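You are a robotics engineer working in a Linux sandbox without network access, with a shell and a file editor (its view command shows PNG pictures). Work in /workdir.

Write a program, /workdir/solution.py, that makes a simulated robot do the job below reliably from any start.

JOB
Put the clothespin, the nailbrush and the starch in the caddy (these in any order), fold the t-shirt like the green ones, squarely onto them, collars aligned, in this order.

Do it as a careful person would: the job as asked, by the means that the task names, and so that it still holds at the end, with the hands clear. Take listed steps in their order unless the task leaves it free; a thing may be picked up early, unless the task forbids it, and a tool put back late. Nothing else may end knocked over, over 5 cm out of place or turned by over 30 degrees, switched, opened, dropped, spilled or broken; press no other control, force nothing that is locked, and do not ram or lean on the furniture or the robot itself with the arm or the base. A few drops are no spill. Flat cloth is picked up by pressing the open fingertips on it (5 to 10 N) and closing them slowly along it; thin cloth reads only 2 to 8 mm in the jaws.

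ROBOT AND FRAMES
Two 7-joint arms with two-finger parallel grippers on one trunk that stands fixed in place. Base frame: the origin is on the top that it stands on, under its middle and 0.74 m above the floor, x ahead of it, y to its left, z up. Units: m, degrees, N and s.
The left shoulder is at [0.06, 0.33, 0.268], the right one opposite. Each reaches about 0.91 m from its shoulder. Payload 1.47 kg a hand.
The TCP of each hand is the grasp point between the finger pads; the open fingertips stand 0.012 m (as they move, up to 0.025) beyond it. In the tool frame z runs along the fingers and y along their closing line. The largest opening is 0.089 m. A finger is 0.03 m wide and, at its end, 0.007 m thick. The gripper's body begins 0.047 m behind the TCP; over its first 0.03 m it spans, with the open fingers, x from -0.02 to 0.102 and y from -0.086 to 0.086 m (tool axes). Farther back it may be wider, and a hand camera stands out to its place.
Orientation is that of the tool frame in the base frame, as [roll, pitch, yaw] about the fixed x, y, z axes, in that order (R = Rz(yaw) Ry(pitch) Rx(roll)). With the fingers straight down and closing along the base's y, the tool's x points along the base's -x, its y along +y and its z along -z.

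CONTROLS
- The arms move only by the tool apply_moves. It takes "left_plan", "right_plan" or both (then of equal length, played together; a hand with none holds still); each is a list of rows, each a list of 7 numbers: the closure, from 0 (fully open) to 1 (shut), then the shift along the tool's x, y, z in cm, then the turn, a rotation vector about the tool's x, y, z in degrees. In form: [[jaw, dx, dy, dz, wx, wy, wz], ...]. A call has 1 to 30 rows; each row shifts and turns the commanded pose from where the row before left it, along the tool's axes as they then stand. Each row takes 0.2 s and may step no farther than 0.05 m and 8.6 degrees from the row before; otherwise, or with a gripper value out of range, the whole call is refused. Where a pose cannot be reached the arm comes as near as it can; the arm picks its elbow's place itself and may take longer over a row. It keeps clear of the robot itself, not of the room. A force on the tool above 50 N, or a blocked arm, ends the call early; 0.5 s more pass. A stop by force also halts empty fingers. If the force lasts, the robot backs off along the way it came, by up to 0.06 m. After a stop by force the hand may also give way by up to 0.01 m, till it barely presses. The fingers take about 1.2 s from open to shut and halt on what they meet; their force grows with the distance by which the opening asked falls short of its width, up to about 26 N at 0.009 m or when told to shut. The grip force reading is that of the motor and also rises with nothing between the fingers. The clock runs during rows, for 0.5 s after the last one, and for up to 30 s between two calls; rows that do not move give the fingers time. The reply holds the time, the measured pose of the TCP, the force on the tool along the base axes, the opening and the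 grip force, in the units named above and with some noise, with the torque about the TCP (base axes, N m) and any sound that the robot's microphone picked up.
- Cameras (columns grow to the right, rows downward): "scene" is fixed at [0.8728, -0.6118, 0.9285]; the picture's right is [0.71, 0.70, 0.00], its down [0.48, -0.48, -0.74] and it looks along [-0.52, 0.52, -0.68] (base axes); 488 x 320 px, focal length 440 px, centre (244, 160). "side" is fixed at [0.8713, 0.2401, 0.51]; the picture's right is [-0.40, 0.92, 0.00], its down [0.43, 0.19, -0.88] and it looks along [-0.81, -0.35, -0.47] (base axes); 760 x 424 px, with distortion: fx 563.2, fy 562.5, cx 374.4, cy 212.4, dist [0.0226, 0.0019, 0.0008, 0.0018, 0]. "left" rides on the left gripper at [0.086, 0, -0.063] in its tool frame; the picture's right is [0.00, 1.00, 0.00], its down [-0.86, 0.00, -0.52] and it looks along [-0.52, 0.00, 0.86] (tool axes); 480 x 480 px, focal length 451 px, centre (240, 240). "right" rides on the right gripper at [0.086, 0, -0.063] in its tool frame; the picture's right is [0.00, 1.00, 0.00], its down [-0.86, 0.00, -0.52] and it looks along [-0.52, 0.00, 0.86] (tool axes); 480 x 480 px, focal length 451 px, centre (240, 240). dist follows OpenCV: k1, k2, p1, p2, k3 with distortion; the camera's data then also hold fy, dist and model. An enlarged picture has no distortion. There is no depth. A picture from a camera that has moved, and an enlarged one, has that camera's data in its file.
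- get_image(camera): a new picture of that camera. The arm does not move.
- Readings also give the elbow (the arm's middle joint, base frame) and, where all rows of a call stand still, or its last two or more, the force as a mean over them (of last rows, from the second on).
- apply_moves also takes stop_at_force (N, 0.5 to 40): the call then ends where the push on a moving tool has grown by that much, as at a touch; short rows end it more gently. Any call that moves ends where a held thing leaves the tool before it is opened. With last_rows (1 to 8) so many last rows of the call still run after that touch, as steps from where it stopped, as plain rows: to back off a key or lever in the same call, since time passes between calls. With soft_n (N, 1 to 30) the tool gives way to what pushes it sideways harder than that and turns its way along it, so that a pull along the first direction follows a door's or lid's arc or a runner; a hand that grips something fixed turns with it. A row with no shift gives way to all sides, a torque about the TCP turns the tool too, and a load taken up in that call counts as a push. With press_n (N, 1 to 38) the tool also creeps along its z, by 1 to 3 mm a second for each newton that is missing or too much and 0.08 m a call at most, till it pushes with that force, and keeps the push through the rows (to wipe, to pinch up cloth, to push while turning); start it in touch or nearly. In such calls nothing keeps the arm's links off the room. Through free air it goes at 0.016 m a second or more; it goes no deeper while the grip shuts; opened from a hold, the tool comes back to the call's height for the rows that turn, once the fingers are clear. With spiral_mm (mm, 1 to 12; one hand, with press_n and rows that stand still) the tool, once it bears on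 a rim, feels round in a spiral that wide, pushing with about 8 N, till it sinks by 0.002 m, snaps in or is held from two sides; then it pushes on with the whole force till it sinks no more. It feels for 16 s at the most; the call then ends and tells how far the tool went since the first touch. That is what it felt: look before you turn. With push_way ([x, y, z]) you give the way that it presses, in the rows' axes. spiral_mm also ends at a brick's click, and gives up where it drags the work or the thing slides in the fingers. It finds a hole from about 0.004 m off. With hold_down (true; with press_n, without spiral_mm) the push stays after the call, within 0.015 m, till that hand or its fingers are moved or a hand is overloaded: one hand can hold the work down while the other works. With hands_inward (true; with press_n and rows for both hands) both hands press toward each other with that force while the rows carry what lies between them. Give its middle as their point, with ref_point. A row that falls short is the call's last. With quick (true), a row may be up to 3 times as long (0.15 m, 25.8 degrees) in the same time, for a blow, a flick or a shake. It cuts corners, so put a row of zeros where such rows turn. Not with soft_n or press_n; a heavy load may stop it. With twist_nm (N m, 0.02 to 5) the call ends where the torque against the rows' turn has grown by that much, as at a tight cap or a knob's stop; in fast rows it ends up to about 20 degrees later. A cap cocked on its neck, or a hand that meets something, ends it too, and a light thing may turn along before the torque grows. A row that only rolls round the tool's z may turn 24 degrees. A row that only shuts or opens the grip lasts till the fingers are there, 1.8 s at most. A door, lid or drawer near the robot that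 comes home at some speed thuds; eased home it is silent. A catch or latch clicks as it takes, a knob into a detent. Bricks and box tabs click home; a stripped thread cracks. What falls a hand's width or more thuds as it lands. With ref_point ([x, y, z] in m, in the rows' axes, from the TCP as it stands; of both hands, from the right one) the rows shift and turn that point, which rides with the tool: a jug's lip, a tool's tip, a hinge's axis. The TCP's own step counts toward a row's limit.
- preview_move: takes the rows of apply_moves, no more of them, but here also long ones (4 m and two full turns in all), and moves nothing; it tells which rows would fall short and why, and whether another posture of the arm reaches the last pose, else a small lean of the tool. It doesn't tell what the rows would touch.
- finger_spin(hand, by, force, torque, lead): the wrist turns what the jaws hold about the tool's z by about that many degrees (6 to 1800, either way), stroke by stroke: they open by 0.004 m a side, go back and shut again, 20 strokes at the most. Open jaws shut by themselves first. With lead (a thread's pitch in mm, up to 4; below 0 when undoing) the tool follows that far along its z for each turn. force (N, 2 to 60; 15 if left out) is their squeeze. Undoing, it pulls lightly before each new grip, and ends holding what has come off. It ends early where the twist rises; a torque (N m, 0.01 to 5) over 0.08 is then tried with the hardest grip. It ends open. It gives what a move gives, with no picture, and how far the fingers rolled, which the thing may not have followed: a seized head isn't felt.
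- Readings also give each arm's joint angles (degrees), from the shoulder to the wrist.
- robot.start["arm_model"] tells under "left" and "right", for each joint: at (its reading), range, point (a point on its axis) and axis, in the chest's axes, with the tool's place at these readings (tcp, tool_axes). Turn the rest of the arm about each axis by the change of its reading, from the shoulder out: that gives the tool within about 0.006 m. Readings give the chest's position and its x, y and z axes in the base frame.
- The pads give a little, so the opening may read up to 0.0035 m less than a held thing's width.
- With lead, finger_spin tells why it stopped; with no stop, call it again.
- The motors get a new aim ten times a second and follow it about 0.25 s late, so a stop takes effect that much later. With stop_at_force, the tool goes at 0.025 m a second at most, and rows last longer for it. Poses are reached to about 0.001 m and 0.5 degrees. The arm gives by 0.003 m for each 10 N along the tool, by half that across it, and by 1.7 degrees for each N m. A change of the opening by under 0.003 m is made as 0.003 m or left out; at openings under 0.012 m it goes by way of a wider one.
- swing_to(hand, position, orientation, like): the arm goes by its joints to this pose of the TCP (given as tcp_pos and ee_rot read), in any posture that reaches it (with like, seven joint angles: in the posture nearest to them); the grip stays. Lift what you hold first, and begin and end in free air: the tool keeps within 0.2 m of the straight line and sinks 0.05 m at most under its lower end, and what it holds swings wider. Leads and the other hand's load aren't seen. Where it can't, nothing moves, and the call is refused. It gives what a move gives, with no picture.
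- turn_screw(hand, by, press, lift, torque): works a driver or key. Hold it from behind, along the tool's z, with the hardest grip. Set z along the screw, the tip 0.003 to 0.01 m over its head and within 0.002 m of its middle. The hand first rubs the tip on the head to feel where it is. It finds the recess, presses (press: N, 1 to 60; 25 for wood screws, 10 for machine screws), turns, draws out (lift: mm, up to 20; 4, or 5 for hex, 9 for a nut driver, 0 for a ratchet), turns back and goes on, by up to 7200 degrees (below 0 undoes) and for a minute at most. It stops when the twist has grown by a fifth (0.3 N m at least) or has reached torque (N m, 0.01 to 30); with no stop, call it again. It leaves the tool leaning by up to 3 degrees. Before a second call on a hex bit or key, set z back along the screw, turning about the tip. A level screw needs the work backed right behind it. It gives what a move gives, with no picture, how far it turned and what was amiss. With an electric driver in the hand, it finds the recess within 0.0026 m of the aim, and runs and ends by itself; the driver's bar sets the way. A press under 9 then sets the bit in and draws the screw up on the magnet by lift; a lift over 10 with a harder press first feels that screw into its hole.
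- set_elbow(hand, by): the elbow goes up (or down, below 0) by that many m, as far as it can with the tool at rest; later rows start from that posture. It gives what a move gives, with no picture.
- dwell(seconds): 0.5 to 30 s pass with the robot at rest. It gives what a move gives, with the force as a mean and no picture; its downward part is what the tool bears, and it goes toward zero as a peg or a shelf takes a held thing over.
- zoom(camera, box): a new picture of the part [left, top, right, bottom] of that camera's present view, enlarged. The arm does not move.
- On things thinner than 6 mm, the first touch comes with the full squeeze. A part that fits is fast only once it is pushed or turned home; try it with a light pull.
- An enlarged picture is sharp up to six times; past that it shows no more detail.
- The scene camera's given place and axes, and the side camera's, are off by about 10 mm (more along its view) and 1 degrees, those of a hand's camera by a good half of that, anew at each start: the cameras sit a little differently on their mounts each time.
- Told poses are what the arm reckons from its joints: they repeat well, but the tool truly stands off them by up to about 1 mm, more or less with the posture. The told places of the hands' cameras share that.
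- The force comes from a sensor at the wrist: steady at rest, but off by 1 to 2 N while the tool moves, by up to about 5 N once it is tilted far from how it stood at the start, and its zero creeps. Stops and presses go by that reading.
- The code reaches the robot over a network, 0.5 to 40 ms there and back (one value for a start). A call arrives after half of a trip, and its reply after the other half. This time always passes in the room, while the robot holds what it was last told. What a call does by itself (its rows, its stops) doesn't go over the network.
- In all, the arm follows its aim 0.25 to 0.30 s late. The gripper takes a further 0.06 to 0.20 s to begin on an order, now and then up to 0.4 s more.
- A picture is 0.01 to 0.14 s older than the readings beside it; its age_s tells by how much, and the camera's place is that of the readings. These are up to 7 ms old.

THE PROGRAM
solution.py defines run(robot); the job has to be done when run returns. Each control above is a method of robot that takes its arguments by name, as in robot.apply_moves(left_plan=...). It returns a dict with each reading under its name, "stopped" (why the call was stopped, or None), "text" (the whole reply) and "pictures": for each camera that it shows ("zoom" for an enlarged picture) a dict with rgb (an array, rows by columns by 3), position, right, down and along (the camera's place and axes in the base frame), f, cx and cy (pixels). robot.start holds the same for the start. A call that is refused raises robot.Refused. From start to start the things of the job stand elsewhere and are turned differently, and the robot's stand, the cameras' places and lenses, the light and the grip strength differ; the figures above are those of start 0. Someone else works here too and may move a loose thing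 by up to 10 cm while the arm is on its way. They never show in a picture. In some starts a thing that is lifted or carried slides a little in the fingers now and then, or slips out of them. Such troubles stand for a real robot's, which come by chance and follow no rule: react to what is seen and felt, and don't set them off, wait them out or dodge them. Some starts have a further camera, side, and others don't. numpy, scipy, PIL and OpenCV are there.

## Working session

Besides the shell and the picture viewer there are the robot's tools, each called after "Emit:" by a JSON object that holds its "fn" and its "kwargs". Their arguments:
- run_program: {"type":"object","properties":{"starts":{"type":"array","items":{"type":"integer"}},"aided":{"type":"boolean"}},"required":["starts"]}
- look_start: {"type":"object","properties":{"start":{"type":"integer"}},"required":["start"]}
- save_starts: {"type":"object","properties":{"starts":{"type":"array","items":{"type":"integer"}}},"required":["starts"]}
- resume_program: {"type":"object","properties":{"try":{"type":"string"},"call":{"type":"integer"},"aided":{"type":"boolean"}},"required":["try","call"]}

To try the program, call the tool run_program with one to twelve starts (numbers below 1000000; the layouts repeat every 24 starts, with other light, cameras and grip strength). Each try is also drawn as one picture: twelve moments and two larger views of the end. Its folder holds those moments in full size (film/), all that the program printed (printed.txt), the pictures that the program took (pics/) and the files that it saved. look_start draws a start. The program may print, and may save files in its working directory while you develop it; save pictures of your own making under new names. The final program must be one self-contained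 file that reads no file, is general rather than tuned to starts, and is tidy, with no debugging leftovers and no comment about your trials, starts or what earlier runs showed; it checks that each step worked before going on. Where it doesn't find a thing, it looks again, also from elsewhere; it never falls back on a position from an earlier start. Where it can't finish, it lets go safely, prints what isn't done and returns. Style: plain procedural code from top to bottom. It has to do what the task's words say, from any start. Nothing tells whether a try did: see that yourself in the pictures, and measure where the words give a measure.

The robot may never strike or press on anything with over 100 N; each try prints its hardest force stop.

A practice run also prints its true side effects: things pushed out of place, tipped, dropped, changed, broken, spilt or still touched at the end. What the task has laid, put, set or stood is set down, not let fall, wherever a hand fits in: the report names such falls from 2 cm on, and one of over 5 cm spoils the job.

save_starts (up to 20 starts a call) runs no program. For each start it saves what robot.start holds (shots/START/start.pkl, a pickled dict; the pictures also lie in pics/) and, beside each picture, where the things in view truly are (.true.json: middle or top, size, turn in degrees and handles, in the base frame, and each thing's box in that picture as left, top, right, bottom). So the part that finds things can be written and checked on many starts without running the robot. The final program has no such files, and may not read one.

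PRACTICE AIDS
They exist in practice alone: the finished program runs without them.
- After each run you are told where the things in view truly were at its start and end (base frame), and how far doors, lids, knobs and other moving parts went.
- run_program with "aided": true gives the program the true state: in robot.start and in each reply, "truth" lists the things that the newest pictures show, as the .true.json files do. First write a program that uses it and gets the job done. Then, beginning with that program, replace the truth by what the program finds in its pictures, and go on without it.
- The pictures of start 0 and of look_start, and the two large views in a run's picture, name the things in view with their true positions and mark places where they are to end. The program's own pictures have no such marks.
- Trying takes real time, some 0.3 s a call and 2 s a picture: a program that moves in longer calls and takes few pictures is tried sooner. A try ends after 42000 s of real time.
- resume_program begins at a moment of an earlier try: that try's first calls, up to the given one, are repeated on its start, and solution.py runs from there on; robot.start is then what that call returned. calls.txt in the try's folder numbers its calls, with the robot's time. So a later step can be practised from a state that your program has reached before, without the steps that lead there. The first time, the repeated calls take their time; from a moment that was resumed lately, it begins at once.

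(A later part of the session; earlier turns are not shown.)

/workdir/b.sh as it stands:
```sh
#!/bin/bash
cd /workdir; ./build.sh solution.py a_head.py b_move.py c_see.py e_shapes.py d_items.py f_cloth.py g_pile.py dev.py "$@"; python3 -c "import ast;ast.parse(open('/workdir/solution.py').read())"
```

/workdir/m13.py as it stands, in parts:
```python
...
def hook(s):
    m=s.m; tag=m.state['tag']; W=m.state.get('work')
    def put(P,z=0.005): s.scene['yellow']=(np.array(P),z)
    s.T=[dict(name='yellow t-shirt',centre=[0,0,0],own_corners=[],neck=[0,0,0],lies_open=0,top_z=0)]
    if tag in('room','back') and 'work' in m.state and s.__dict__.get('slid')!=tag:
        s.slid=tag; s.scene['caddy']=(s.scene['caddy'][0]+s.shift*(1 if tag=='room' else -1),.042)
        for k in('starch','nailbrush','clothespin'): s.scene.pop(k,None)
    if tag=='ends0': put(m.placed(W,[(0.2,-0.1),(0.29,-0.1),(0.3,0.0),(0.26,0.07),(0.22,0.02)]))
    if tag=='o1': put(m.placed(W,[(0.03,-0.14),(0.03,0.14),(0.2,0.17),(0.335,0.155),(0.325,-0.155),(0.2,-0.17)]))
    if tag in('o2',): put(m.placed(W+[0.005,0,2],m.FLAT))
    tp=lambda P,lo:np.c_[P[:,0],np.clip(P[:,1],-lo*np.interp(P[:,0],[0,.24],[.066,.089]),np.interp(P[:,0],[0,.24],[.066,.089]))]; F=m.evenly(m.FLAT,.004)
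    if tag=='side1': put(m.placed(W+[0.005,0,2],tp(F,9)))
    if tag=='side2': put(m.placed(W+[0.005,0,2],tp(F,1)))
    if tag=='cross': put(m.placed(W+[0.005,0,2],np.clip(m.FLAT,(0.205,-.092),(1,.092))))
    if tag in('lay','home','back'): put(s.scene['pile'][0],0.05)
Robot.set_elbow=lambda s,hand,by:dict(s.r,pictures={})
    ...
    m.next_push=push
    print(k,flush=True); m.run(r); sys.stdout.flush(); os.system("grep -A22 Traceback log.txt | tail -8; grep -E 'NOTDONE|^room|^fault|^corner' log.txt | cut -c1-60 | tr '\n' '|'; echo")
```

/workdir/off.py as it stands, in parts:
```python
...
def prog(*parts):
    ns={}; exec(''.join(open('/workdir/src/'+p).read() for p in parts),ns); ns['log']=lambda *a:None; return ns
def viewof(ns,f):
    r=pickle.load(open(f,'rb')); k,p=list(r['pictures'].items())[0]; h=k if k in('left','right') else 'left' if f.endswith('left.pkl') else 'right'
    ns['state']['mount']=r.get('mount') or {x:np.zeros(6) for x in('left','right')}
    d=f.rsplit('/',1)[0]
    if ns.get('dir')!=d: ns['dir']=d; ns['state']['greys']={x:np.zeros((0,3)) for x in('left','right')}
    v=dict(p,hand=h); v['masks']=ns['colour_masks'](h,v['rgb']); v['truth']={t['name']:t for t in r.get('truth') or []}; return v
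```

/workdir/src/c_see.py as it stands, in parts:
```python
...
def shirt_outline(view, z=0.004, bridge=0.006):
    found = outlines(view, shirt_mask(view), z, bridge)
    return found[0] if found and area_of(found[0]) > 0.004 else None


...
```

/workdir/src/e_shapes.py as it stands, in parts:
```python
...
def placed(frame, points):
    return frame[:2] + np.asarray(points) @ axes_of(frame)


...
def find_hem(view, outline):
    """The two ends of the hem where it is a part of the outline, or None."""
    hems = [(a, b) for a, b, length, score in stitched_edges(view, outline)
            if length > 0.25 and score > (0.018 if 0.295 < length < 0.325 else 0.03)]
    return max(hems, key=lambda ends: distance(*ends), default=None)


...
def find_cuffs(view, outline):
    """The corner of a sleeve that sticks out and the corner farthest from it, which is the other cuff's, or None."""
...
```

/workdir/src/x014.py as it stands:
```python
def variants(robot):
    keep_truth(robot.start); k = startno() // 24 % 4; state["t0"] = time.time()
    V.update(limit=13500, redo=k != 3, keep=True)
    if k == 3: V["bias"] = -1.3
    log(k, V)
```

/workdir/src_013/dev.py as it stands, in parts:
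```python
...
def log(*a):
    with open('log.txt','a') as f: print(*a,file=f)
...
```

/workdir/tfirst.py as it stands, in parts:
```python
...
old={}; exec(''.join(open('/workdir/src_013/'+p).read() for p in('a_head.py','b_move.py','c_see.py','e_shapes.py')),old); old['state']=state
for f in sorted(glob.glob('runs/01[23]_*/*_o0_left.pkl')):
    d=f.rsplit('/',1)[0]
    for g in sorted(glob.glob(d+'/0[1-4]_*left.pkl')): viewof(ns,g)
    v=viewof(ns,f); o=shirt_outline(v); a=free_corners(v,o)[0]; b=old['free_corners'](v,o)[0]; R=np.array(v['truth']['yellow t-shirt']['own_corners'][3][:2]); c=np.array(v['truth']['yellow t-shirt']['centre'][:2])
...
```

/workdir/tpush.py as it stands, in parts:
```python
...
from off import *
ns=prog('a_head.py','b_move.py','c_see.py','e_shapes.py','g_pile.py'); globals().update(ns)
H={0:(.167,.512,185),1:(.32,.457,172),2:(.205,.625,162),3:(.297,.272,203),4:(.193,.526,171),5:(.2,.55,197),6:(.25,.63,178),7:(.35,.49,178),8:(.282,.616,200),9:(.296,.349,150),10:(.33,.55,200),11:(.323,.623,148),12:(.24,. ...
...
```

```bash
cd /workdir && python3 - <<'E'
s=open('m13.py').read()
s=s.replace("    if tag in('lay','home','back')","    if tag=='undo':\n        s.u=s.__dict__.get('u',0)+1\n        if s.u>1: put(m.placed(W,[(0.2,-0.1),(0.29,-0.1),(0.3,0.0),(0.26,0.07),(0.18,0.06)]))\n    if tag in('lay','home','back')")
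s=s.replace("grep -A22 Traceback log.txt | tail -8","grep -A12 Traceback log.txt | grep -v '^  \\\\[\\\\|swung' | tail -8")
open('m13.py','w').write(s)
E
(timeout 550 python3 m13.py 0 1 6 > /tmp/m_a.txt 2>&1 &) ; cat > tfalse.py <<'E'
from off import *
ns=prog('a_head.py','b_move.py','c_see.py','e_shapes.py'); globals().update(ns)
for f in sorted(glob.glob('runs/01[23]_*/*_o0_left.pkl')+glob.glob('runs/009_*/*_o0_left.pkl')):
    if ns.get('dir')!=f.rsplit('/',1)[0]:
        for g in sorted(glob.glob(f.rsplit('/',1)[0]+'/0[1-4]_*left.pkl')): viewof(ns,g)
    v=viewof(ns,f); o=shirt_outline(v)
    if o is None: continue
    print(f[5:-9].replace('_start',' '),find_hem(v,o) is not None,find_cuffs(v,o) is not None,end=' | ')
E
python3 tfalse.py; sleep 120; cat /tmp/m_a.txt
```

```text
009 308/26_o0 False False | 009 314/26_o0 False False | 009 348/26_o0 False False | 009 360/26_o0 False False | 009 399/26_o0 False False | 009 425/30_o0 False False | 009 441/29_o0 False False | 009 478/26_o0 False False | 009 491/26_o0 False False | 009 508/26_o0 False False | 009 549/26_o0 False False | 009 575/26_o0 False False | 012 101/46_o0 False False | 012 126/28_o0 False False | 012 151/33_o0 False False | 012 177/26_o0 False False | 012 204/26_o0 False False | 012 231/26_o0 False False | 012 256/28_o0 False False | 012 285/26_o0 False False | 012 289/26_o0 False False | 012 312/26_o0 False False | 012 50/28_o0 False False | 012 50/36_o0 False False | 012 75/25_o0 False False | 013 107/26_o0 False False | 013 133/26_o0 False False | 013 158/26_o0 False False | 013 185/30_o0 False False | 013 210/26_o0 False False | 013 235/29_o0 False False | 013 28/30_o0 False False | 013 286/26_o0 False False | 013 311/26_o0 False False | 013 311/44_o0 False False | 013 356/26_o0 False False | 013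 56/28_o0 False False | 013 82/28_o0 False False | 0
room [0.08  0.    0.069] [ 0.038 -0.181]|corner [0.014 0.051]|corner [ 0.015 -0.053]|fault None|corner [0.014 0.051]|corner [ 0.015 -0.053]|fault None|
1
room [0.082 0.    0.024] [ 0.038 -0.185]|corner [0.014 0.051]|corner [ 0.015 -0.053]|fault None|corner [0.014 0.051]|corner [ 0.015 -0.053]|fault None|
6
room [0.104 0.014 0.044] [-0.011 -0.181]|corner [0.014 0.051]|corner [ 0.015 -0.053]|fault None|corner [0.014 0.051]|corner [ 0.015 -0.053]|fault None|
```

```bash
cd /workdir && ./b.sh h_run.py x014.py && rm -rf src_014 && cp -r src src_014
```

```text
(no output)
```

Emit:
{"fn": "run_program", "kwargs": {"starts": [599,603,624,581,609,636,592,621,638,659,668,655], "aided": true}}

```text
start 599: the program ran to its end; ended at 458 s after 290 calls; force stops 0; side effects: line pile was pushed out of place; picture: runs/014_start599/film.png
truly, at the start (base frame, m): clothespin middle [0.462, -0.244, 0.008], turned 84.0 degrees; line caddy top [0.235, -0.235, 0.004], turned 90.0 degrees; nailbrush middle [0.348, -0.101, 0.012], turned 86.0 degrees; starch middle [0.4, -0.344, 0.013], turned -110.0 degrees; yellow t-shirt middle [0.295, 0.146, 0.024], its own corners (two of the hem, then the upper outer ends) [[0.295, 0.115, 0.001], [0.312, 0.134, 0.001], [0.285, 0.199, 0.001], [0.37, 0.11, 0.007]], the middle of its top edge [0.237, 0.161, 0.01], 23% lying open; caddy middle [0.235, -0.235, 0.021], turned 90.0 degrees
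truly, at the end (base frame, m): clothespin middle [0.213, -0.201, 0.012], turned -1.0 degrees; line caddy top [0.235, -0.232, 0.004], turned 89.0 degrees; nailbrush middle [0.207, -0.256, 0.016], turned -2.0 degrees; starch middle [0.284, -0.23, 0.017], turned -90.0 degrees; yellow t-shirt middle [0.38, 0.278, 0.056], its own corners (two of the hem, then the upper outer ends) [[0.325, 0.236, 0.045], [0.334, 0.337, 0.053], [0.339, 0.287, 0.051], [0.347, 0.279, 0.044]], the middle of its top edge [0.252, 0.277, 0.034], 30% lying open; folded green t-shirt middle [0.374, 0.276, 0.031], turned 94.0 degrees; folded green t-shirt middle [0.37, 0.28, 0.01], turned 90.0 degrees; caddy middle [0.235, -0.232, 0.021], turned 89.0 degrees
Not done: the t-shirt does not lie neatly on the pile in its place, since the pile is not to be seen.

start 603: the simulator could not run this start; take another

start 624: the program ran to its end; ended at 455 s after 290 calls; force stops 0; side effects: line pile was pushed out of place; picture: runs/014_start624/film.png
truly, at the start (base frame, m): clothespin middle [0.404, 0.022, 0.008], turned 105.0 degrees; line caddy top [0.185, -0.185, 0.004], turned 90.0 degrees; nailbrush middle [0.392, -0.254, 0.012], turned -92.0 degrees; starch middle [0.319, -0.129, 0.013], turned -165.0 degrees; yellow t-shirt middle [0.254, 0.124, 0.024], its own corners (two of the hem, then the upper outer ends) [[0.257, 0.093, 0.001], [0.272, 0.113, 0.001], [0.239, 0.176, 0.001], [0.332, 0.096, 0.007]], the middle of its top edge [0.194, 0.133, 0.01], 23% lying open; caddy middle [0.185, -0.185, 0.021], turned 90.0 degrees
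truly, at the end (base frame, m): clothespin middle [0.155, -0.169, 0.012], turned 3.0 degrees; line caddy top [0.184, -0.187, 0.004], turned 91.0 degrees; nailbrush middle [0.152, -0.199, 0.016], turned -179.0 degrees; starch middle [0.228, -0.197, 0.017], turned 107.0 degrees; yellow t-shirt middle [0.371, 0.283, 0.056], its own corners (two of the hem, then the upper outer ends) [[0.285, 0.243, 0.046], [0.309, 0.329, 0.052], [0.329, 0.276, 0.062], [0.344, 0.321, 0.053]], the middle of its top edge [0.25, 0.273, 0.043], 27% lying open; folded green t-shirt middle [0.36, 0.282, 0.031], turned 92.0 degrees; folded green t-shirt middle [0.356, 0.285, 0.01], turned 89.0 degrees; caddy middle [0.184, -0.187, 0.021], turned 91.0 degrees
Not done: the t-shirt does not lie neatly on the pile in its place, since the pile is not to be seen.

start 581: the program ran to its end; ended at 810 s after 464 calls; force stops 0; side effects: line caddy was pushed out of place; picture: runs/014_start581/film.png
truly, at the start (base frame, m): clothespin middle [0.44, -0.058, 0.008], turned -59.0 degrees; line caddy top [0.235, -0.135, 0.004], turned 90.0 degrees; nailbrush middle [0.336, -0.015, 0.012], turned -26.0 degrees; starch middle [0.377, -0.245, 0.013], turned -27.0 degrees; yellow t-shirt middle [0.275, 0.15, 0.024], its own corners (two of the hem, then the upper outer ends) [[0.285, 0.121, 0.001], [0.295, 0.144, 0.001], [0.248, 0.197, 0.001], [0.357, 0.14, 0.007]], the middle of its top edge [0.214, 0.145, 0.01], 24% lying open; caddy middle [0.235, -0.135, 0.021], turned 90.0 degrees
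truly, at the end (base frame, m): clothespin middle [0.202, -0.283, 0.012], turned 179.0 degrees; line caddy top [0.223, -0.313, 0.004], turned 90.0 degrees; nailbrush middle [0.197, -0.337, 0.016], turned -2.0 degrees; starch middle [0.272, -0.314, 0.017], turned -91.0 degrees; yellow t-shirt middle [0.229, 0.051, 0.011], its own corners (two of the hem, then the upper outer ends) [[0.407, -0.117, 0.002], [0.116, -0.149, 0.008], [0.117, 0.147, 0.001], [0.307, 0.236, 0.005]], the middle of its top edge [0.132, 0.174, 0.016], 57% lying open; caddy middle [0.223, -0.313, 0.021], turned 90.0 degrees
Not done: the t-shirt does not lie neatly on the pile in its place, since dev.

start 609: the program ran to its end; ended at 706 s after 430 calls; force stops 0; side effects: line caddy was pushed out of place; picture: runs/014_start609/film.png
truly, at the start (base frame, m): clothespin middle [0.41, -0.327, 0.008], turned -116.0 degrees; line caddy top [0.235, -0.335, 0.004], turned 90.0 degrees; nailbrush middle [0.375, -0.222, 0.012], turned -82.0 degrees; starch middle [0.324, -0.458, 0.013], turned 91.0 degrees; yellow t-shirt middle [0.299, -0.031, 0.024], its own corners (two of the hem, then the upper outer ends) [[0.294, -0.061, 0.001], [0.314, -0.045, 0.001], [0.297, 0.024, 0.001], [0.367, -0.077, 0.007]], the middle of its top edge [0.243, -0.007, 0.01], 23% lying open
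truly, at the end (base frame, m): clothespin middle [0.202, -0.354, 0.012], turned 180.0 degrees; line caddy top [0.224, -0.385, 0.004], turned 90.0 degrees; nailbrush middle [0.201, -0.408, 0.016], turned 180.0 degrees; starch middle [0.272, -0.384, 0.017], turned 90.0 degrees; yellow t-shirt middle [0.223, 0.013, 0.016], its own corners (two of the hem, then the upper outer ends) [[0.26, -0.015, 0.034], [0.116, -0.147, 0.018], [0.367, 0.04, 0.005], [0.272, 0.176, 0.001]], the middle of its top edge [0.15, 0.104, 0.023], 35% lying open; caddy middle [0.224, -0.385, 0.021], turned 90.0 degrees
Not done: the t-shirt does not lie neatly on the pile in its place, since dev.

start 636: the program ran to its end; ended at 570 s after 335 calls; force stops 0; side effects: line caddy was pushed out of place; picture: runs/014_start636/film.png
truly, at the start (base frame, m): clothespin middle [0.377, -0.276, 0.008], turned -8.0 degrees; line caddy top [0.235, -0.235, 0.004], turned 90.0 degrees; nailbrush middle [0.384, -0.117, 0.012], turned 10.0 degrees; starch middle [0.486, -0.223, 0.013], turned 167.0 degrees; yellow t-shirt middle [0.241, 0.055, 0.024], its own corners (two of the hem, then the upper outer ends) [[0.253, 0.026, 0.001], [0.261, 0.05, 0.001], [0.21, 0.099, 0.001], [0.324, 0.052, 0.007]], the middle of its top edge [0.181, 0.045, 0.01], 23% lying open; caddy middle [0.235, -0.235, 0.021], turned 90.0 degrees
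truly, at the end (base frame, m): clothespin middle [0.201, -0.33, 0.012], turned -2.0 degrees; line caddy top [0.225, -0.361, 0.004], turned 90.0 degrees; nailbrush middle [0.197, -0.385, 0.016], turned -1.0 degrees; starch middle [0.274, -0.36, 0.017], turned 90.0 degrees; yellow t-shirt middle [0.232, -0.027, 0.014], its own corners (two of the hem, then the upper outer ends) [[0.229, 0.173, 0.02], [0.249, 0.078, 0.016], [0.14, -0.162, 0.032], [0.416, -0.074, 0.009]], the middle of its top edge [0.218, -0.135, 0.018], 48% lying open; caddy middle [0.225, -0.361, 0.021], turned 90.0 degrees
Not done: the t-shirt does not lie neatly on the pile in its place, since dev.

start 592: the program ran to its end; ended at 924 s after 554 calls; force stops 0; side effects: none; picture: runs/014_start592/film.png
truly, at the start (base frame, m): clothespin middle [0.255, -0.331, 0.008], turned -47.0 degrees; line caddy top [0.185, -0.185, 0.004], turned 90.0 degrees; nailbrush middle [0.321, -0.07, 0.012], turned -39.0 degrees; starch middle [0.351, -0.18, 0.013], turned 78.0 degrees; yellow t-shirt middle [0.19, 0.16, 0.024], its own corners (two of the hem, then the upper outer ends) [[0.199, 0.131, 0.001], [0.21, 0.154, 0.001], [0.164, 0.208, 0.001], [0.272, 0.149, 0.007]], the middle of its top edge [0.13, 0.157, 0.01], 24% lying open; caddy middle [0.185, -0.185, 0.021], turned 90.0 degrees
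truly, at the end (base frame, m): clothespin middle [0.158, -0.172, 0.012], turned -3.0 degrees; line caddy top [0.187, -0.187, 0.004], turned 90.0 degrees; nailbrush middle [0.158, -0.216, 0.019], turned -7.0 degrees; starch middle [0.231, -0.197, 0.017], turned 102.0 degrees; yellow t-shirt middle [0.286, 0.624, 0.06], its own corners (two of the hem, then the upper outer ends) [[0.212, 0.577, 0.046], [0.206, 0.61, 0.055], [0.239, 0.581, 0.08], [0.248, 0.646, 0.065]], the middle of its top edge [0.204, 0.587, 0.044], 23% lying open; folded green t-shirt middle [0.288, 0.593, 0.01], turned 110.0 degrees; folded green t-shirt middle [0.272, 0.618, 0.031], turned 109.0 degrees; caddy middle [0.187, -0.187, 0.021], turned 90.0 degrees

start 621: the program ran to its end; ended at 418 s after 280 calls; force stops 0; side effects: line pile was pushed out of place; picture: runs/014_start621/film.png
truly, at the start (base frame, m): clothespin middle [0.387, -0.293, 0.008], turned -160.0 degrees; line caddy top [0.361, -0.127, 0.004], turned -12.0 degrees; nailbrush middle [0.526, -0.088, 0.012], turned -139.0 degrees; starch middle [0.497, -0.277, 0.013], turned 78.0 degrees; yellow t-shirt middle [0.347, 0.133, 0.024], its own corners (two of the hem, then the upper outer ends) [[0.356, 0.104, 0.001], [0.367, 0.127, 0.001], [0.321, 0.181, 0.001], [0.429, 0.123, 0.007]], the middle of its top edge [0.287, 0.129, 0.01], 24% lying open; caddy middle [0.361, -0.127, 0.021], turned -12.0 degrees; folded green t-shirt middle [0.336, 0.432, 0.031], turned 107.0 degrees; folded green t-shirt middle [0.334, 0.436, 0.01], turned 104.0 degrees
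truly, at the end (base frame, m): clothespin middle [0.312, -0.13, 0.012], turned -104.0 degrees; line caddy top [0.359, -0.128, 0.004], turned -12.0 degrees; nailbrush middle [0.378, -0.157, 0.016], turned -102.0 degrees; starch middle [0.369, -0.079, 0.017], turned 168.0 degrees; yellow t-shirt middle [0.38, 0.287, 0.056], its own corners (two of the hem, then the upper outer ends) [[0.307, 0.247, 0.053], [0.304, 0.302, 0.048], [0.34, 0.236, 0.061], [0.329, 0.296, 0.058]], the middle of its top edge [0.26, 0.265, 0.044], 28% lying open; folded green t-shirt middle [0.369, 0.286, 0.031], turned 102.0 degrees; folded green t-shirt middle [0.367, 0.286, 0.01], turned 100.0 degrees; caddy middle [0.359, -0.128, 0.021], turned -12.0 degrees
Not done: the t-shirt does not lie neatly on the pile in its place, since the pile is not to be seen.

start 638: the program ran to its end; ended at 783 s after 470 calls; force stops 0; side effects: none; picture: runs/014_start638/film.png
truly, at the start (base frame, m): clothespin middle [0.392, -0.18, 0.008], turned -85.0 degrees; line caddy top [0.235, -0.135, 0.004], turned 90.0 degrees; nailbrush middle [0.436, -0.021, 0.012], turned -72.0 degrees; starch middle [0.379, -0.288, 0.013], turned 110.0 degrees; yellow t-shirt middle [0.261, 0.244, 0.024], its own corners (two of the hem, then the upper outer ends) [[0.256, 0.214, 0.001], [0.276, 0.23, 0.001], [0.258, 0.299, 0.001], [0.329, 0.199, 0.007]], the middle of its top edge [0.205, 0.267, 0.01], 23% lying open; caddy middle [0.235, -0.135, 0.021], turned 90.0 degrees
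truly, at the end (base frame, m): clothespin middle [0.211, -0.109, 0.012], turned -179.0 degrees; line caddy top [0.235, -0.134, 0.004], turned 90.0 degrees; nailbrush middle [0.21, -0.161, 0.016], turned -179.0 degrees; starch middle [0.286, -0.136, 0.017], turned 90.0 degrees; yellow t-shirt middle [0.215, 0.572, 0.055], its own corners (two of the hem, then the upper outer ends) [[0.14, 0.561, 0.047], [0.171, 0.643, 0.057], [0.167, 0.546, 0.063], [0.133, 0.544, 0.057]], the middle of its top edge [0.101, 0.609, 0.031], 29% lying open; folded green t-shirt middle [0.214, 0.572, 0.031], turned 77.0 degrees; folded green t-shirt middle [0.211, 0.578, 0.01], turned 78.0 degrees; caddy middle [0.235, -0.134, 0.021], turned 90.0 degrees

start 659: the program ran to its end; ended at 454 s after 288 calls; force stops 0; side effects: none; picture: runs/014_start659/film.png
truly, at the start (base frame, m): clothespin middle [0.498, -0.208, 0.008], turned 140.0 degrees; line caddy top [0.337, -0.231, 0.004], turned 13.0 degrees; nailbrush middle [0.335, -0.007, 0.012], turned -102.0 degrees; starch middle [0.472, -0.049, 0.013], turned -101.0 degrees; yellow t-shirt middle [0.292, 0.266, 0.024], its own corners (two of the hem, then the upper outer ends) [[0.298, 0.236, 0.001], [0.311, 0.258, 0.001], [0.271, 0.316, 0.001], [0.372, 0.246, 0.007]], the middle of its top edge [0.232, 0.269, 0.01], 24% lying open; caddy middle [0.337, -0.231, 0.021], turned 13.0 degrees
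truly, at the end (base frame, m): clothespin middle [0.312, -0.26, 0.012], turned -77.0 degrees; nailbrush middle [0.368, -0.251, 0.016], turned -77.0 degrees; starch middle [0.325, -0.185, 0.017], turned 14.0 degrees; yellow t-shirt middle [0.357, 0.606, 0.061], its own corners (two of the hem, then the upper outer ends) [[0.272, 0.609, 0.044], [0.301, 0.666, 0.043], [0.31, 0.572, 0.076], [0.318, 0.619, 0.067]], the middle of its top edge [0.259, 0.636, 0.043], 23% lying open; folded green t-shirt middle [0.338, 0.612, 0.031], turned 73.0 degrees; folded green t-shirt middle [0.338, 0.615, 0.01], turned 70.0 degrees; caddy middle [0.336, -0.231, 0.021], turned 13.0 degrees

start 668: the program ran to its end; ended at 448 s after 283 calls; force stops 0; side effects: none; picture: runs/014_start668/film.png
truly, at the start (base frame, m): clothespin middle [0.528, -0.174, 0.008], turned 64.0 degrees; line caddy top [0.285, -0.185, 0.004], turned 90.0 degrees; nailbrush middle [0.475, -0.047, 0.012], turned 86.0 degrees; starch middle [0.421, -0.247, 0.013], turned 115.0 degrees; yellow t-shirt middle [0.396, 0.157, 0.024], its own corners (two of the hem, then the upper outer ends) [[0.397, 0.126, 0.001], [0.413, 0.145, 0.001], [0.384, 0.21, 0.001], [0.471, 0.124, 0.007]], the middle of its top edge [0.337, 0.17, 0.01], 23% lying open; caddy middle [0.285, -0.185, 0.021], turned 90.0 degrees
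truly, at the end (base frame, m): clothespin middle [0.258, -0.156, 0.012], turned 0.0 degrees; nailbrush middle [0.252, -0.209, 0.016], turned -1.0 degrees; starch middle [0.331, -0.184, 0.017], turned 90.0 degrees; yellow t-shirt middle [0.389, 0.608, 0.057], its own corners (two of the hem, then the upper outer ends) [[0.307, 0.582, 0.047], [0.337, 0.656, 0.051], [0.322, 0.623, 0.06], [0.331, 0.637, 0.047]], the middle of its top edge [0.284, 0.654, 0.044], 28% lying open; folded green t-shirt middle [0.383, 0.608, 0.031], turned 71.0 degrees; folded green t-shirt middle [0.385, 0.609, 0.01], turned 69.0 degrees; caddy middle [0.284, -0.184, 0.021], turned 90.0 degrees

start 655: the program ran to its end; ended at 392 s after 258 calls; force stops 0; side effects: none; picture: runs/014_start655/film.png
truly, at the start (base frame, m): clothespin middle [0.487, -0.154, 0.008], turned 93.0 degrees; line caddy top [0.235, -0.135, 0.004], turned 90.0 degrees; nailbrush middle [0.415, -0.208, 0.012], turned -69.0 degrees; starch middle [0.428, -0.038, 0.013], turned -42.0 degrees; yellow t-shirt middle [0.306, 0.255, 0.024], its own corners (two of the hem, then the upper outer ends) [[0.311, 0.225, 0.001], [0.325, 0.246, 0.001], [0.287, 0.306, 0.001], [0.386, 0.233, 0.007]], the middle of its top edge [0.246, 0.26, 0.01], 23% lying open; caddy middle [0.235, -0.135, 0.021], turned 90.0 degrees
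truly, at the end (base frame, m): clothespin middle [0.214, -0.101, 0.012], turned -1.0 degrees; line caddy top [0.235, -0.132, 0.004], turned 89.0 degrees; nailbrush middle [0.208, -0.157, 0.016], turned -2.0 degrees; starch middle [0.283, -0.133, 0.017], turned -91.0 degrees; yellow t-shirt middle [0.372, 0.489, 0.061], its own corners (two of the hem, then the upper outer ends) [[0.308, 0.459, 0.048], [0.321, 0.535, 0.05], [0.321, 0.509, 0.081], [0.308, 0.472, 0.056]], the middle of its top edge [0.273, 0.507, 0.045], 25% lying open; folded green t-shirt middle [0.368, 0.489, 0.031], turned 82.0 degrees; folded green t-shirt middle [0.37, 0.501, 0.01], turned 80.0 degrees; caddy middle [0.235, -0.132, 0.021], turned 89.0 degrees
```

```bash
cd /workdir; for d in runs/014_*; do echo "== $d: $(ls $d/*.pkl 2>/dev/null | sed -E 's/.*\/[0-9]+_([a-z]+[0-9]*)_.*/\1/' | uniq | tr '\n' ' ')"; grep -E "NOTDONE|^flat|^fault|^result|^bundle|Traceback|^span" $d/log.txt | cut -c1-170; done
```

```text
== runs/014_start581: survey items room o0 ends0 o1 o2 side1 side2 cross dock lay undo o0 ends0 o1 o2 side1 side2 cross undo o0 ends0 o1 ends1 o2 ends2 o3 
flat [ 7.0000e-03  1.6600e-01 -6.3565e+01] work [0.096 0.015 0.055] gap 0.065 body 0.0 collar 0.0 shoulders 0.0 None
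span 0.41500000000000004
flat [ 1.6800e-01  3.0000e-03 -1.2027e+01] work [0.096 0.015 0.055] gap 0.0312 body 0.71 collar 0.0 shoulders 0.0 None
flat [0.095 0.017 4.23 ] work [0.096 0.015 0.055] gap 0.0075 body 1.0 collar 1.0 shoulders 1.0 [0.51647007 0.04380861]
bundle 0.215 0.172 0.91
result [[-0.008, 0.004], [0.011, -0.008]] fill 0.878 neck [ 0.23  -0.016] out [0.004, 0.009]
fault None
flat [0.002 0.067 0.506] work [0.096 0.015 0.055] gap 0.0287 body 0.1 collar 0.54 shoulders 0.0 None
span 0.4750000000000001
flat [ 1.5800e-01  6.0000e-03 -1.4894e+01] work [0.096 0.015 0.055] gap 0.0402 body 0.45 collar 0.0 shoulders 0.0 None
flat [ 0.1    0.007 -1.212] work [0.096 0.015 0.055] gap 0.0092 body 0.99 collar 1.0 shoulders 1.0 [0.51947765 0.00410326]
bundle 0.207 0.165 0.916
NOTDONE the folded t-shirt is not of the pile's size
flat [ 0.357 -0.3   58.747] work [0.096 0.015 0.055] gap 0.039 body 0.17 collar 0.15 shoulders 0.0 [0.53700598 0.03209796]
span 0.32499999999999996
flat [0.119 0.002 0.958] work [0.096 0.015 0.055] gap 0.0381 body 0.62 collar 0.0 shoulders 0.0 None
span 0.4750000000000001
flat [ 0.188  0.012 -1.098] work [0.096 0.015 0.055] gap 0.0384 body 0.49 collar 0.0 shoulders 0.0 [ 0.38830457 -0.00573045]
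span 0.355
flat [ 0.143 -0.018 13.768] work [0.096 0.015 0.055] gap 0.0378 body 0.61 collar 0.0 shoulders 0.0 None
Traceback (most recent call last):
== runs/014_start592: survey items room o0 ends0 o1 o2 side1 side2 cross dock lay undo o0 o1 ends1 o2 ends2 o3 o4 ends4 o5 o6 side1 side2 cross dock lay home back 
flat [ 0.145  0.076 25.247] work [ 0.08  -0.     0.001] gap 0.0473 body 0.28 collar 0.0 shoulders 0.0 [0.30165603 0.12785056]
span 0.41500000000000004
flat [  0.151  -0.017 -10.47 ] work [ 0.08  -0.     0.001] gap 0.0321 body 0.71 collar 0.0 shoulders 0.0 None
flat [0.081 0.003 0.14 ] work [ 0.08  -0.     0.001] gap 0.0103 body 0.98 collar 1.0 shoulders 1.0 [0.50449911 0.00375163]
NOTDONE a move ended early (out of reach)
bundle 0.445 0.162 0.88
NOTDONE a move ended early (out of reach)
bundle 0.445 0.162 0.882
bundle 0.219 0.185 0.824
result [[-0.001, 0.026], [0.007, -0.005]] fill 0.789 neck [0.226 0.004] out [0.009, 0.02]
fault the t-shirt's edges are off the pile's
flat [ 0.015  0.052 -0.397] work [ 0.08  -0.     0.001] gap 0.0361 body 0.22 collar 0.98 shoulders 0.0 [0.44259912 0.07349503]
span 0.44500000000000006
flat [ 1.700e-01 -1.000e-03 -5.408e+00] work [ 0.08  -0.     0.001] gap 0.0503 body 0.23 collar 0.0 shoulders 0.0 None
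span 0.355
flat [ 0.134 -0.011 -8.466] work [ 0.08  -0.     0.001] gap 0.0361 body 0.51 collar 0.0 shoulders 0.0 [ 0.36430137 -0.04962211]
span 0.4750000000000001
flat [ 1.320e-01 -3.000e-03 -6.158e+00] work [ 0.08  -0.     0.001] gap 0.0413 body 0.47 collar 0.0 shoulders 0.0 None
span 0.485
flat [ 0.141  0.011 -5.581] work [ 0.08  -0.     0.001] gap 0.0426 body 0.52 collar 0.0 shoulders 0.0 [ 0.37847391 -0.0280089 ]
span 0.32499999999999996
flat [  0.064   0.096 -35.025] work [ 0.08  -0.     0.001] gap 0.022 body 0.85 collar 1.0 shoulders 0.35 [ 0.39280323 -0.17831847]
flat [7.700e-02 1.000e-03 1.412e+00] work [ 0.08  -0.     0.001] gap 0.0089 body 1.0 collar 1.0 shoulders 1.0 [0.50314891 0.01164449]
bundle 0.209 0.172 0.913
result [[-0.006, -0.011], [-0.02, -0.0]] fill 0.844 neck [0.202 0.012] out [0.012, 0.003]
fault the t-shirt's edges are off the pile's
result [[-0.008, 0.003], [-0.017, -0.014]] fill 0.848 neck [ 0.205 -0.004] out [0.011, 0.002]
== runs/014_start599: survey items room o0 ends0 o1 o2 side1 side2 cross dock lay undo back 
flat [ -0.035   0.135 -20.554] work [0.095 0.001 0.012] gap 0.0388 body 0.16 collar 0.29 shoulders 0.0 [ 0.32386589 -0.00407246]
span 0.385
flat [ 1.5700e-01  4.0000e-03 -1.3802e+01] work [0.095 0.001 0.012] gap 0.0345 body 0.78 collar 0.0 shoulders 0.0 None
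flat [ 0.09   0.008 -0.828] work [0.095 0.001 0.012] gap 0.0088 body 1.0 collar 1.0 shoulders 1.0 [0.51755678 0.00994226]
bundle 0.222 0.192 0.891
result [[-0.005, 0.008], [0.014, 0.001]] fill 0.887 neck [ 0.234 -0.01 ] out [0.002, 0.004]
fault None
NOTDONE a pinch missed the cloth
NOTDONE a pinch missed the cloth
NOTDONE a pinch missed the cloth
Traceback (most recent call last):
== runs/014_start603: survey items o0 ends0 o1 o2 ends2 o3 ends3 o4 o5 o6 o7 ends7 
flat [ 0.138 -0.179 36.962] work [ 0.083 -0.021 -4.231] gap 0.0478 body 0.29 collar 0.0 shoulders 0.0 [ 0.29047422 -0.09434264]
span 0.4750000000000001
flat [ 1.9100e-01 -1.7000e-02 -3.6155e+01] work [ 0.083 -0.021 -4.231] gap 0.0515 body 0.4 collar 0.0 shoulders 0.0 [ 0.36961084 -0.09794513]
flat [ 0.072 -0.026 -0.665] work [ 0.083 -0.021 -4.231] gap 0.0102 body 0.99 collar 1.0 shoulders 0.94 [ 0.48947462 -0.00898803]
span 0.355
flat [ 0.117 -0.02   2.995] work [ 0.083 -0.021 -4.231] gap 0.0334 body 0.53 collar 0.0 shoulders 0.0 [ 0.33186823 -0.03506179]
span 0.385
flat [ 0.122 -0.053 -8.498] work [ 0.083 -0.021 -4.231] gap 0.0345 body 0.45 collar 0.0 shoulders 0.0 None
span 0.4750000000000001
flat [ 0.143 -0.029 13.127] work [ 0.083 -0.021 -4.231] gap 0.0351 body 0.63 collar 0.0 shoulders 0.0 None
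NOTDONE there is no room for the fingers
flat [ 0.145 -0.03  13.447] work [ 0.083 -0.021 -4.231] gap 0.0352 body 0.63 collar 0.0 shoulders 0.0 None
NOTDONE there is no room for the fingers
flat [ 0.144 -0.029 13.335] work [ 0.083 -0.021 -4.231] gap 0.035 body 0.63 collar 0.0 shoulders 0.0 None
== runs/014_start609: survey items room o0 ends0 o1 o2 side1 side2 cross dock lay undo o0 ends0 o1 ends1 o2 o3 o4 o5 ends5 o6 o7 ends7 o8 
flat [-0.033 -0.077 28.533] work [ 0.095 -0.022 -0.019] gap 0.0392 body 0.16 collar 0.28 shoulders 0.0 [0.3243532  0.08044862]
span 0.385
flat [ 0.135 -0.047 -5.094] work [ 0.095 -0.022 -0.019] gap 0.0314 body 0.77 collar 0.0 shoulders 0.0 None
flat [ 0.092 -0.018 -0.507] work [ 0.095 -0.022 -0.019] gap 0.0078 body 1.0 collar 1.0 shoulders 1.0 [ 0.51302651 -0.00764164]
bundle 0.209 0.178 0.898
result [[-0.004, 0.008], [0.005, -0.006]] fill 0.868 neck [ 0.219 -0.048] out [0.003, 0.012]
fault the t-shirt's collar is not in the middle
flat [  0.167   0.229 -39.978] work [ 0.095 -0.022 -0.019] gap 0.0387 body 0.22 collar 0.91 shoulders 0.0 None
span 0.41500000000000004
flat [ 0.13  -0.01  -7.839] work [ 0.095 -0.022 -0.019] gap 0.0372 body 0.27 collar 0.0 shoulders 0.0 None
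span 0.41500000000000004
flat [ 1.4600e-01 -9.0000e-03 -1.7374e+01] work [ 0.095 -0.022 -0.019] gap 0.0409 body 0.43 collar 0.0 shoulders 0.0 [ 0.36038122 -0.03243778]
flat [ 0.081  0.018 -4.108] work [ 0.095 -0.022 -0.019] gap 0.0144 body 0.97 collar 1.0 shoulders 0.31 [ 0.49787344 -0.00825818]
flat [ 0.091 -0.02   2.062] work [ 0.095 -0.022 -0.019] gap 0.0126 body 1.0 collar 0.98 shoulders 0.63 [ 0.50119791 -0.02114217]
span 0.44500000000000006
flat [ 0.129 -0.026 -7.75 ] work [ 0.095 -0.022 -0.019] gap 0.0454 body 0.43 collar 0.0 shoulders 0.0 [ 0.35942691 -0.04497667]
span 0.4750000000000001
flat [ 0.14  -0.031  5.883] work [ 0.095 -0.022 -0.019] gap 0.0412 body 0.55 collar 0.0 shoulders 0.0 [ 0.38932829 -0.00170513]
span 0.41500000000000004
flat [ 0.155 -0.005 -1.454] work [ 0.095 -0.022 -0.019] gap 0.0368 body 0.29 collar 0.0 shoulders 0.0 None
span 0.41500000000000004
flat [ 1.520e-01 -1.000e-03  7.402e+00] work [ 0.095 -0.022 -0.019] gap 0.0431 body 0.37 collar 0.0 shoulders 0.0 [ 0.35389586 -0.02335332]
Traceback (most recent call last):
== runs/014_start621: survey items room o0 ends0 o1 o2 side1 side2 cross dock lay undo back 
flat [ 0.026  0.035 -5.52 ] work [0.144 0.002 0.006] gap 0.0387 body 0.14 collar 0.28 shoulders 0.0 [0.41719451 0.00094368]
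span 0.385
flat [  0.12    0.085 -34.167] work [0.144 0.002 0.006] gap 0.0251 body 0.77 collar 1.0 shoulders 0.18 [ 0.44873585 -0.17208249]
flat [ 0.147  0.006 -3.486] work [0.144 0.002 0.006] gap 0.0079 body 1.0 collar 1.0 shoulders 1.0 [5.67715794e-01 4.55295892e-04]
bundle 0.212 0.18 0.885
result [[-0.001, 0.0], [0.004, -0.001]] fill 0.885 neck [ 0.227 -0.004] out [0.004, 0.008]
fault None
NOTDONE a pinch missed the cloth
NOTDONE a pinch missed the cloth
NOTDONE a pinch missed the cloth
Traceback (most recent call last):
== runs/014_start624: survey items room o0 ends0 o1 o2 side1 side2 cross dock lay undo back 
flat [-4.0000e-03  2.0700e-01 -7.7554e+01] work [0.08  0.    0.046] gap 0.0654 body 0.0 collar 0.0 shoulders 0.0 None
span 0.385
flat [ 1.4100e-01 -5.0000e-03 -1.1477e+01] work [0.08  0.    0.046] gap 0.0338 body 0.76 collar 0.0 shoulders 0.0 None
flat [9.000e-02 1.000e-03 3.428e+00] work [0.08  0.    0.046] gap 0.0083 body 1.0 collar 1.0 shoulders 1.0 [0.51115235 0.02244304]
bundle 0.219 0.182 0.903
result [[-0.005, -0.003], [0.006, 0.004]] fill 0.867 neck [0.225 0.006] out [0.01, 0.003]
fault None
NOTDONE a pinch missed the cloth
NOTDONE a pinch missed the cloth
NOTDONE a pinch missed the cloth
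Traceback (most recent call last):
== runs/014_start636: survey items room o0 ends0 o1 ends1 o2 ends2 o3 o4 o5 ends5 o6 o7 o8 ends8 o9 ends9 o10 ends10 o11 
flat [ 0.203 -0.032 30.479] work [0.096 0.001 0.013] gap 0.0471 body 0.28 collar 0.0 shoulders 0.0 [0.35613563 0.03221257]
span 0.32499999999999996
flat [1.230e-01 2.000e-03 2.788e+00] work [0.096 0.001 0.013] gap 0.0402 body 0.43 collar 0.0 shoulders 0.0 [0.33737067 0.00609993]
NOTDONE a move ended early (stopped in row 1 (left hand): the held thing left the tool; the commanded pose is now the measured one)
flat [  0.317   0.08  -43.87 ] work [0.096 0.001 0.013] gap 0.0368 body 0.2 collar 0.0 shoulders 0.0 None
span 0.32499999999999996
flat [ 1.100e-01 -1.000e-03  4.106e+00] work [0.096 0.001 0.013] gap 0.0319 body 0.69 collar 0.0 shoulders 0.0 None
span 0.44500000000000006
flat [ 1.5400e-01 -1.2000e-02  1.6442e+01] work [0.096 0.001 0.013] gap 0.041 body 0.45 collar 0.0 shoulders 0.0 None
flat [ 8.200e-02  8.000e-03 -9.622e+00] work [0.096 0.001 0.013] gap 0.0352 body 0.79 collar 0.82 shoulders 0.0 [ 0.48603244 -0.04834278]
span 0.385
flat [0.119 0.003 2.031] work [0.096 0.001 0.013] gap 0.0422 body 0.43 collar 0.0 shoulders 0.0 [ 0.33000945 -0.00359273]
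span 0.385
flat [ 0.143 -0.017 -3.023] work [0.096 0.001 0.013] gap 0.0389 body 0.48 collar 0.0 shoulders 0.0 [ 0.36433192 -0.00819771]
flat [ 0.081  0.    -4.133] work [0.096 0.001 0.013] gap 0.0236 body 0.89 collar 0.66 shoulders 0.0 None
span 0.355
flat [ 0.111 -0.002  1.828] work [0.096 0.001 0.013] gap 0.0415 body 0.37 collar 0.0 shoulders 0.0 None
span 0.32499999999999996
flat [ 9.900e-02  9.000e-03 -9.495e+00] work [0.096 0.001 0.013] gap 0.0409 body 0.42 collar 0.0 shoulders 0.0 [0.31834574 0.02340557]
span 0.355
flat [0.147 0.013 8.067] work [0.096 0.001 0.013] gap 0.0395 body 0.53 collar 0.0 shoulders 0.0 None
Traceback (most recent call last):
== runs/014_start638: survey items room o0 ends0 o1 o2 side1 side2 cross dock lay undo o0 ends0 o1 o2 o3 side1 side2 cross dock lay home back 
flat [ 4.2700e-01 -1.0000e-02  6.7304e+01] work [0.098 0.015 0.053] gap 0.0638 body 0.0 collar 0.0 shoulders 0.0 None
span 0.385
flat [ 0.142  0.01  -8.338] work [0.098 0.015 0.053] gap 0.0312 body 0.78 collar 0.0 shoulders 0.03 None
flat [ 0.106  0.022 -0.11 ] work [0.098 0.015 0.053] gap 0.006 body 1.0 collar 1.0 shoulders 1.0 [0.52686227 0.02920764]
bundle 0.205 0.185 0.876
result [[-0.006, -0.002], [-0.026, 0.0]] fill 0.816 neck [0.196 0.002] out [0.006, 0.009]
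fault the t-shirt's edges are off the pile's
flat [  0.082   0.174 -21.641] work [0.098 0.015 0.053] gap 0.033 body 0.13 collar 0.58 shoulders 0.0 [0.47378649 0.00356847]
span 0.44500000000000006
flat [ 1.650e-01  4.000e-03 -9.297e+00] work [0.098 0.015 0.053] gap 0.0387 body 0.44 collar 0.0 shoulders 0.0 None
flat [0.095 0.019 5.659] work [0.098 0.015 0.053] gap 0.0129 body 0.94 collar 1.0 shoulders 0.36 [0.49666007 0.06857323]
flat [0.087 0.014 1.037] work [0.098 0.015 0.053] gap 0.006 body 1.0 collar 1.0 shoulders 1.0 [0.51487525 0.02422924]
bundle 0.22 0.177 0.901
result [[-0.009, 0.008], [0.007, -0.006]] fill 0.888 neck [0.225 0.022] out [0.003, 0.008]
fault the t-shirt's collar is not in the middle
result [[-0.002, 0.001], [-0.003, 0.001]] fill 0.901 neck [0.218 0.032] out [0.006, 0.008]
== runs/014_start655: survey items room o0 ends0 o1 o2 o3 side1 side2 cross dock lay home back 
flat [ 1.4400e-01 -1.6000e-02  3.7122e+01] work [0.098 0.016 0.055] gap 0.047 body 0.2 collar 0.2 shoulders 0.0 [0.43734572 0.22075561]
span 0.32499999999999996
flat [ 0.131 -0.011  3.992] work [0.098 0.016 0.055] gap 0.0329 body 0.81 collar 0.06 shoulders 0.0 [0.46982461 0.0347113 ]
span 0.44500000000000006
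flat [ 1.690e-01 -2.000e-03 -7.392e+00] work [0.098 0.016 0.055] gap 0.0322 body 0.64 collar 0.0 shoulders 0.0 None
flat [0.098 0.023 0.246] work [0.098 0.016 0.055] gap 0.0078 body 1.0 collar 1.0 shoulders 1.0 [0.52204336 0.03282102]
bundle 0.21 0.183 0.863
result [[-0.01, 0.008], [0.009, -0.007]] fill 0.817 neck [ 0.22  -0.002] out [0.003, 0.014]
fault None
result [[-0.004, -0.001], [-0.003, -0.002]] fill 0.854 neck [0.213 0.016] out [0.008, 0.003]
== runs/014_start659: survey items room o0 ends0 o1 o2 o3 side1 side2 cross dock lay home back 
flat [ 3.0000e-02  3.0000e-01 -6.8159e+01] work [0.096 0.025 0.056] gap 0.0651 body 0.0 collar 0.0 shoulders 0.0 None
span 0.32499999999999996
flat [ 0.137 -0.008  5.515] work [0.096 0.025 0.056] gap 0.0325 body 0.79 collar 0.0 shoulders 0.0 [0.46332172 0.07366178]
span 0.44500000000000006
flat [  0.164   0.018 -12.54 ] work [0.096 0.025 0.056] gap 0.0316 body 0.71 collar 0.0 shoulders 0.0 None
flat [0.094 0.035 1.243] work [0.096 0.025 0.056] gap 0.007 body 1.0 collar 1.0 shoulders 1.0 [0.51629655 0.05258025]
bundle 0.213 0.176 0.884
result [[-0.005, -0.002], [-0.02, -0.013]] fill 0.85 neck [ 0.203 -0.002] out [0.003, 0.005]
fault the t-shirt's edges are off the pile's
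result [[-0.007, -0.006], [-0.017, -0.008]] fill 0.848 neck [0.206 0.   ] out [0.004, 0.005]
== runs/014_start668: survey items room o0 ends0 o1 o2 o3 side1 side2 cross dock lay home back 
flat [  0.065   0.137 -19.176] work [0.144 0.001 0.004] gap 0.0383 body 0.15 collar 0.28 shoulders 0.0 [0.42959243 0.00990806]
span 0.32499999999999996
flat [ 0.171 -0.    -3.754] work [0.144 0.001 0.004] gap 0.0304 body 0.78 collar 0.0 shoulders 0.0 None
span 0.44500000000000006
flat [ 0.206 -0.023 -9.586] work [0.144 0.001 0.004] gap 0.0305 body 0.66 collar 0.0 shoulders 0.0 None
flat [0.148 0.009 1.408] work [0.144 0.001 0.004] gap 0.0091 body 1.0 collar 1.0 shoulders 1.0 [0.57170451 0.02388384]
bundle 0.217 0.196 0.87
result [[-0.009, 0.016], [-0.002, -0.004]] fill 0.871 neck [0.216 0.026] out [0.002, 0.014]
fault the t-shirt's collar is not in the middle
result [[-0.005, 0.005], [-0.007, 0.006]] fill 0.883 neck [0.212 0.038] out [0.003, 0.011]
```

```bash
cd /workdir && ./tres.py 4 '014_*/*_lay_left'
```

```text
581/43_lay     seen [-106  -96  124   88] corners [[106, -99], [114, 81], [-92, 78], [-98, -80]] neck [118. -15.] top 0.084 mid [-2. -3.]
592/50_lay     seen [-115 -120  119   88] corners [[108, -87], [100, 70], [-105, 76], [-106, -80]] neck [111.  -0.] top 0.077 mid [-9. -8.]
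592/76_lay     seen [-108  -83   95   94] corners [[90, -70], [69, 93], [-99, 80], [-110, -74]] neck [73. 11.] top 0.09 mid [-16.   1.]
599/40_lay     seen [-110 -104  127   93] corners [[100, -103], [111, 84], [-99, 89], [-98, -88]] neck [120. -11.] top 0.082 mid [-6. -3.]
609/39_lay     seen [-110 -105  118   85] corners [[107, 78], [-89, 76], [-101, -80], [106, -106]] neck [109. -22.] top 0.08 mid [-4. -7.]
621/39_lay     seen [-114  -92  119   94] corners [[101, -89], [93, 91], [-104, 76], [-105, -84]] neck [110.  -5.] top 0.078 mid [-10.   1.]
624/40_lay     seen [-110  -89  119   99] corners [[107, -73], [89, 94], [-101, 87], [-106, -85]] neck [106.   5.] top 0.083 mid [-12.   0.]
638/45_lay     seen [-109  -90   87   96] corners [[66, 94], [-104, 91], [-110, -82], [77, -80]] neck [70. -0.] top 0.088 mid [-22.   2.]
638/68_lay     seen [-106 -100  118   90] corners [[124, 79], [-92, 85], [-103, -76], [104, -98]] neck [118. -10.] top 0.08 mid [-2. -0.]
655/42_lay     seen [-108 -100  120   89] corners [[109, 66], [-89, 86], [-97, -80], [69, -96]] neck [97. -4.] top 0.092 mid [-4. -1.]
659/44_lay     seen [-107  -91   93   82] corners [[81, 70], [-102, 78], [-105, -72], [68, -88]] neck [83. -1.] top 0.099 mid [-20.  -0.]
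668/42_lay     seen [-106 -108  110   91] corners [[108, 84], [-99, 79], [-102, -80], [88, -103]] neck [108. -11.] top 0.08 mid [-6. -3.]
```

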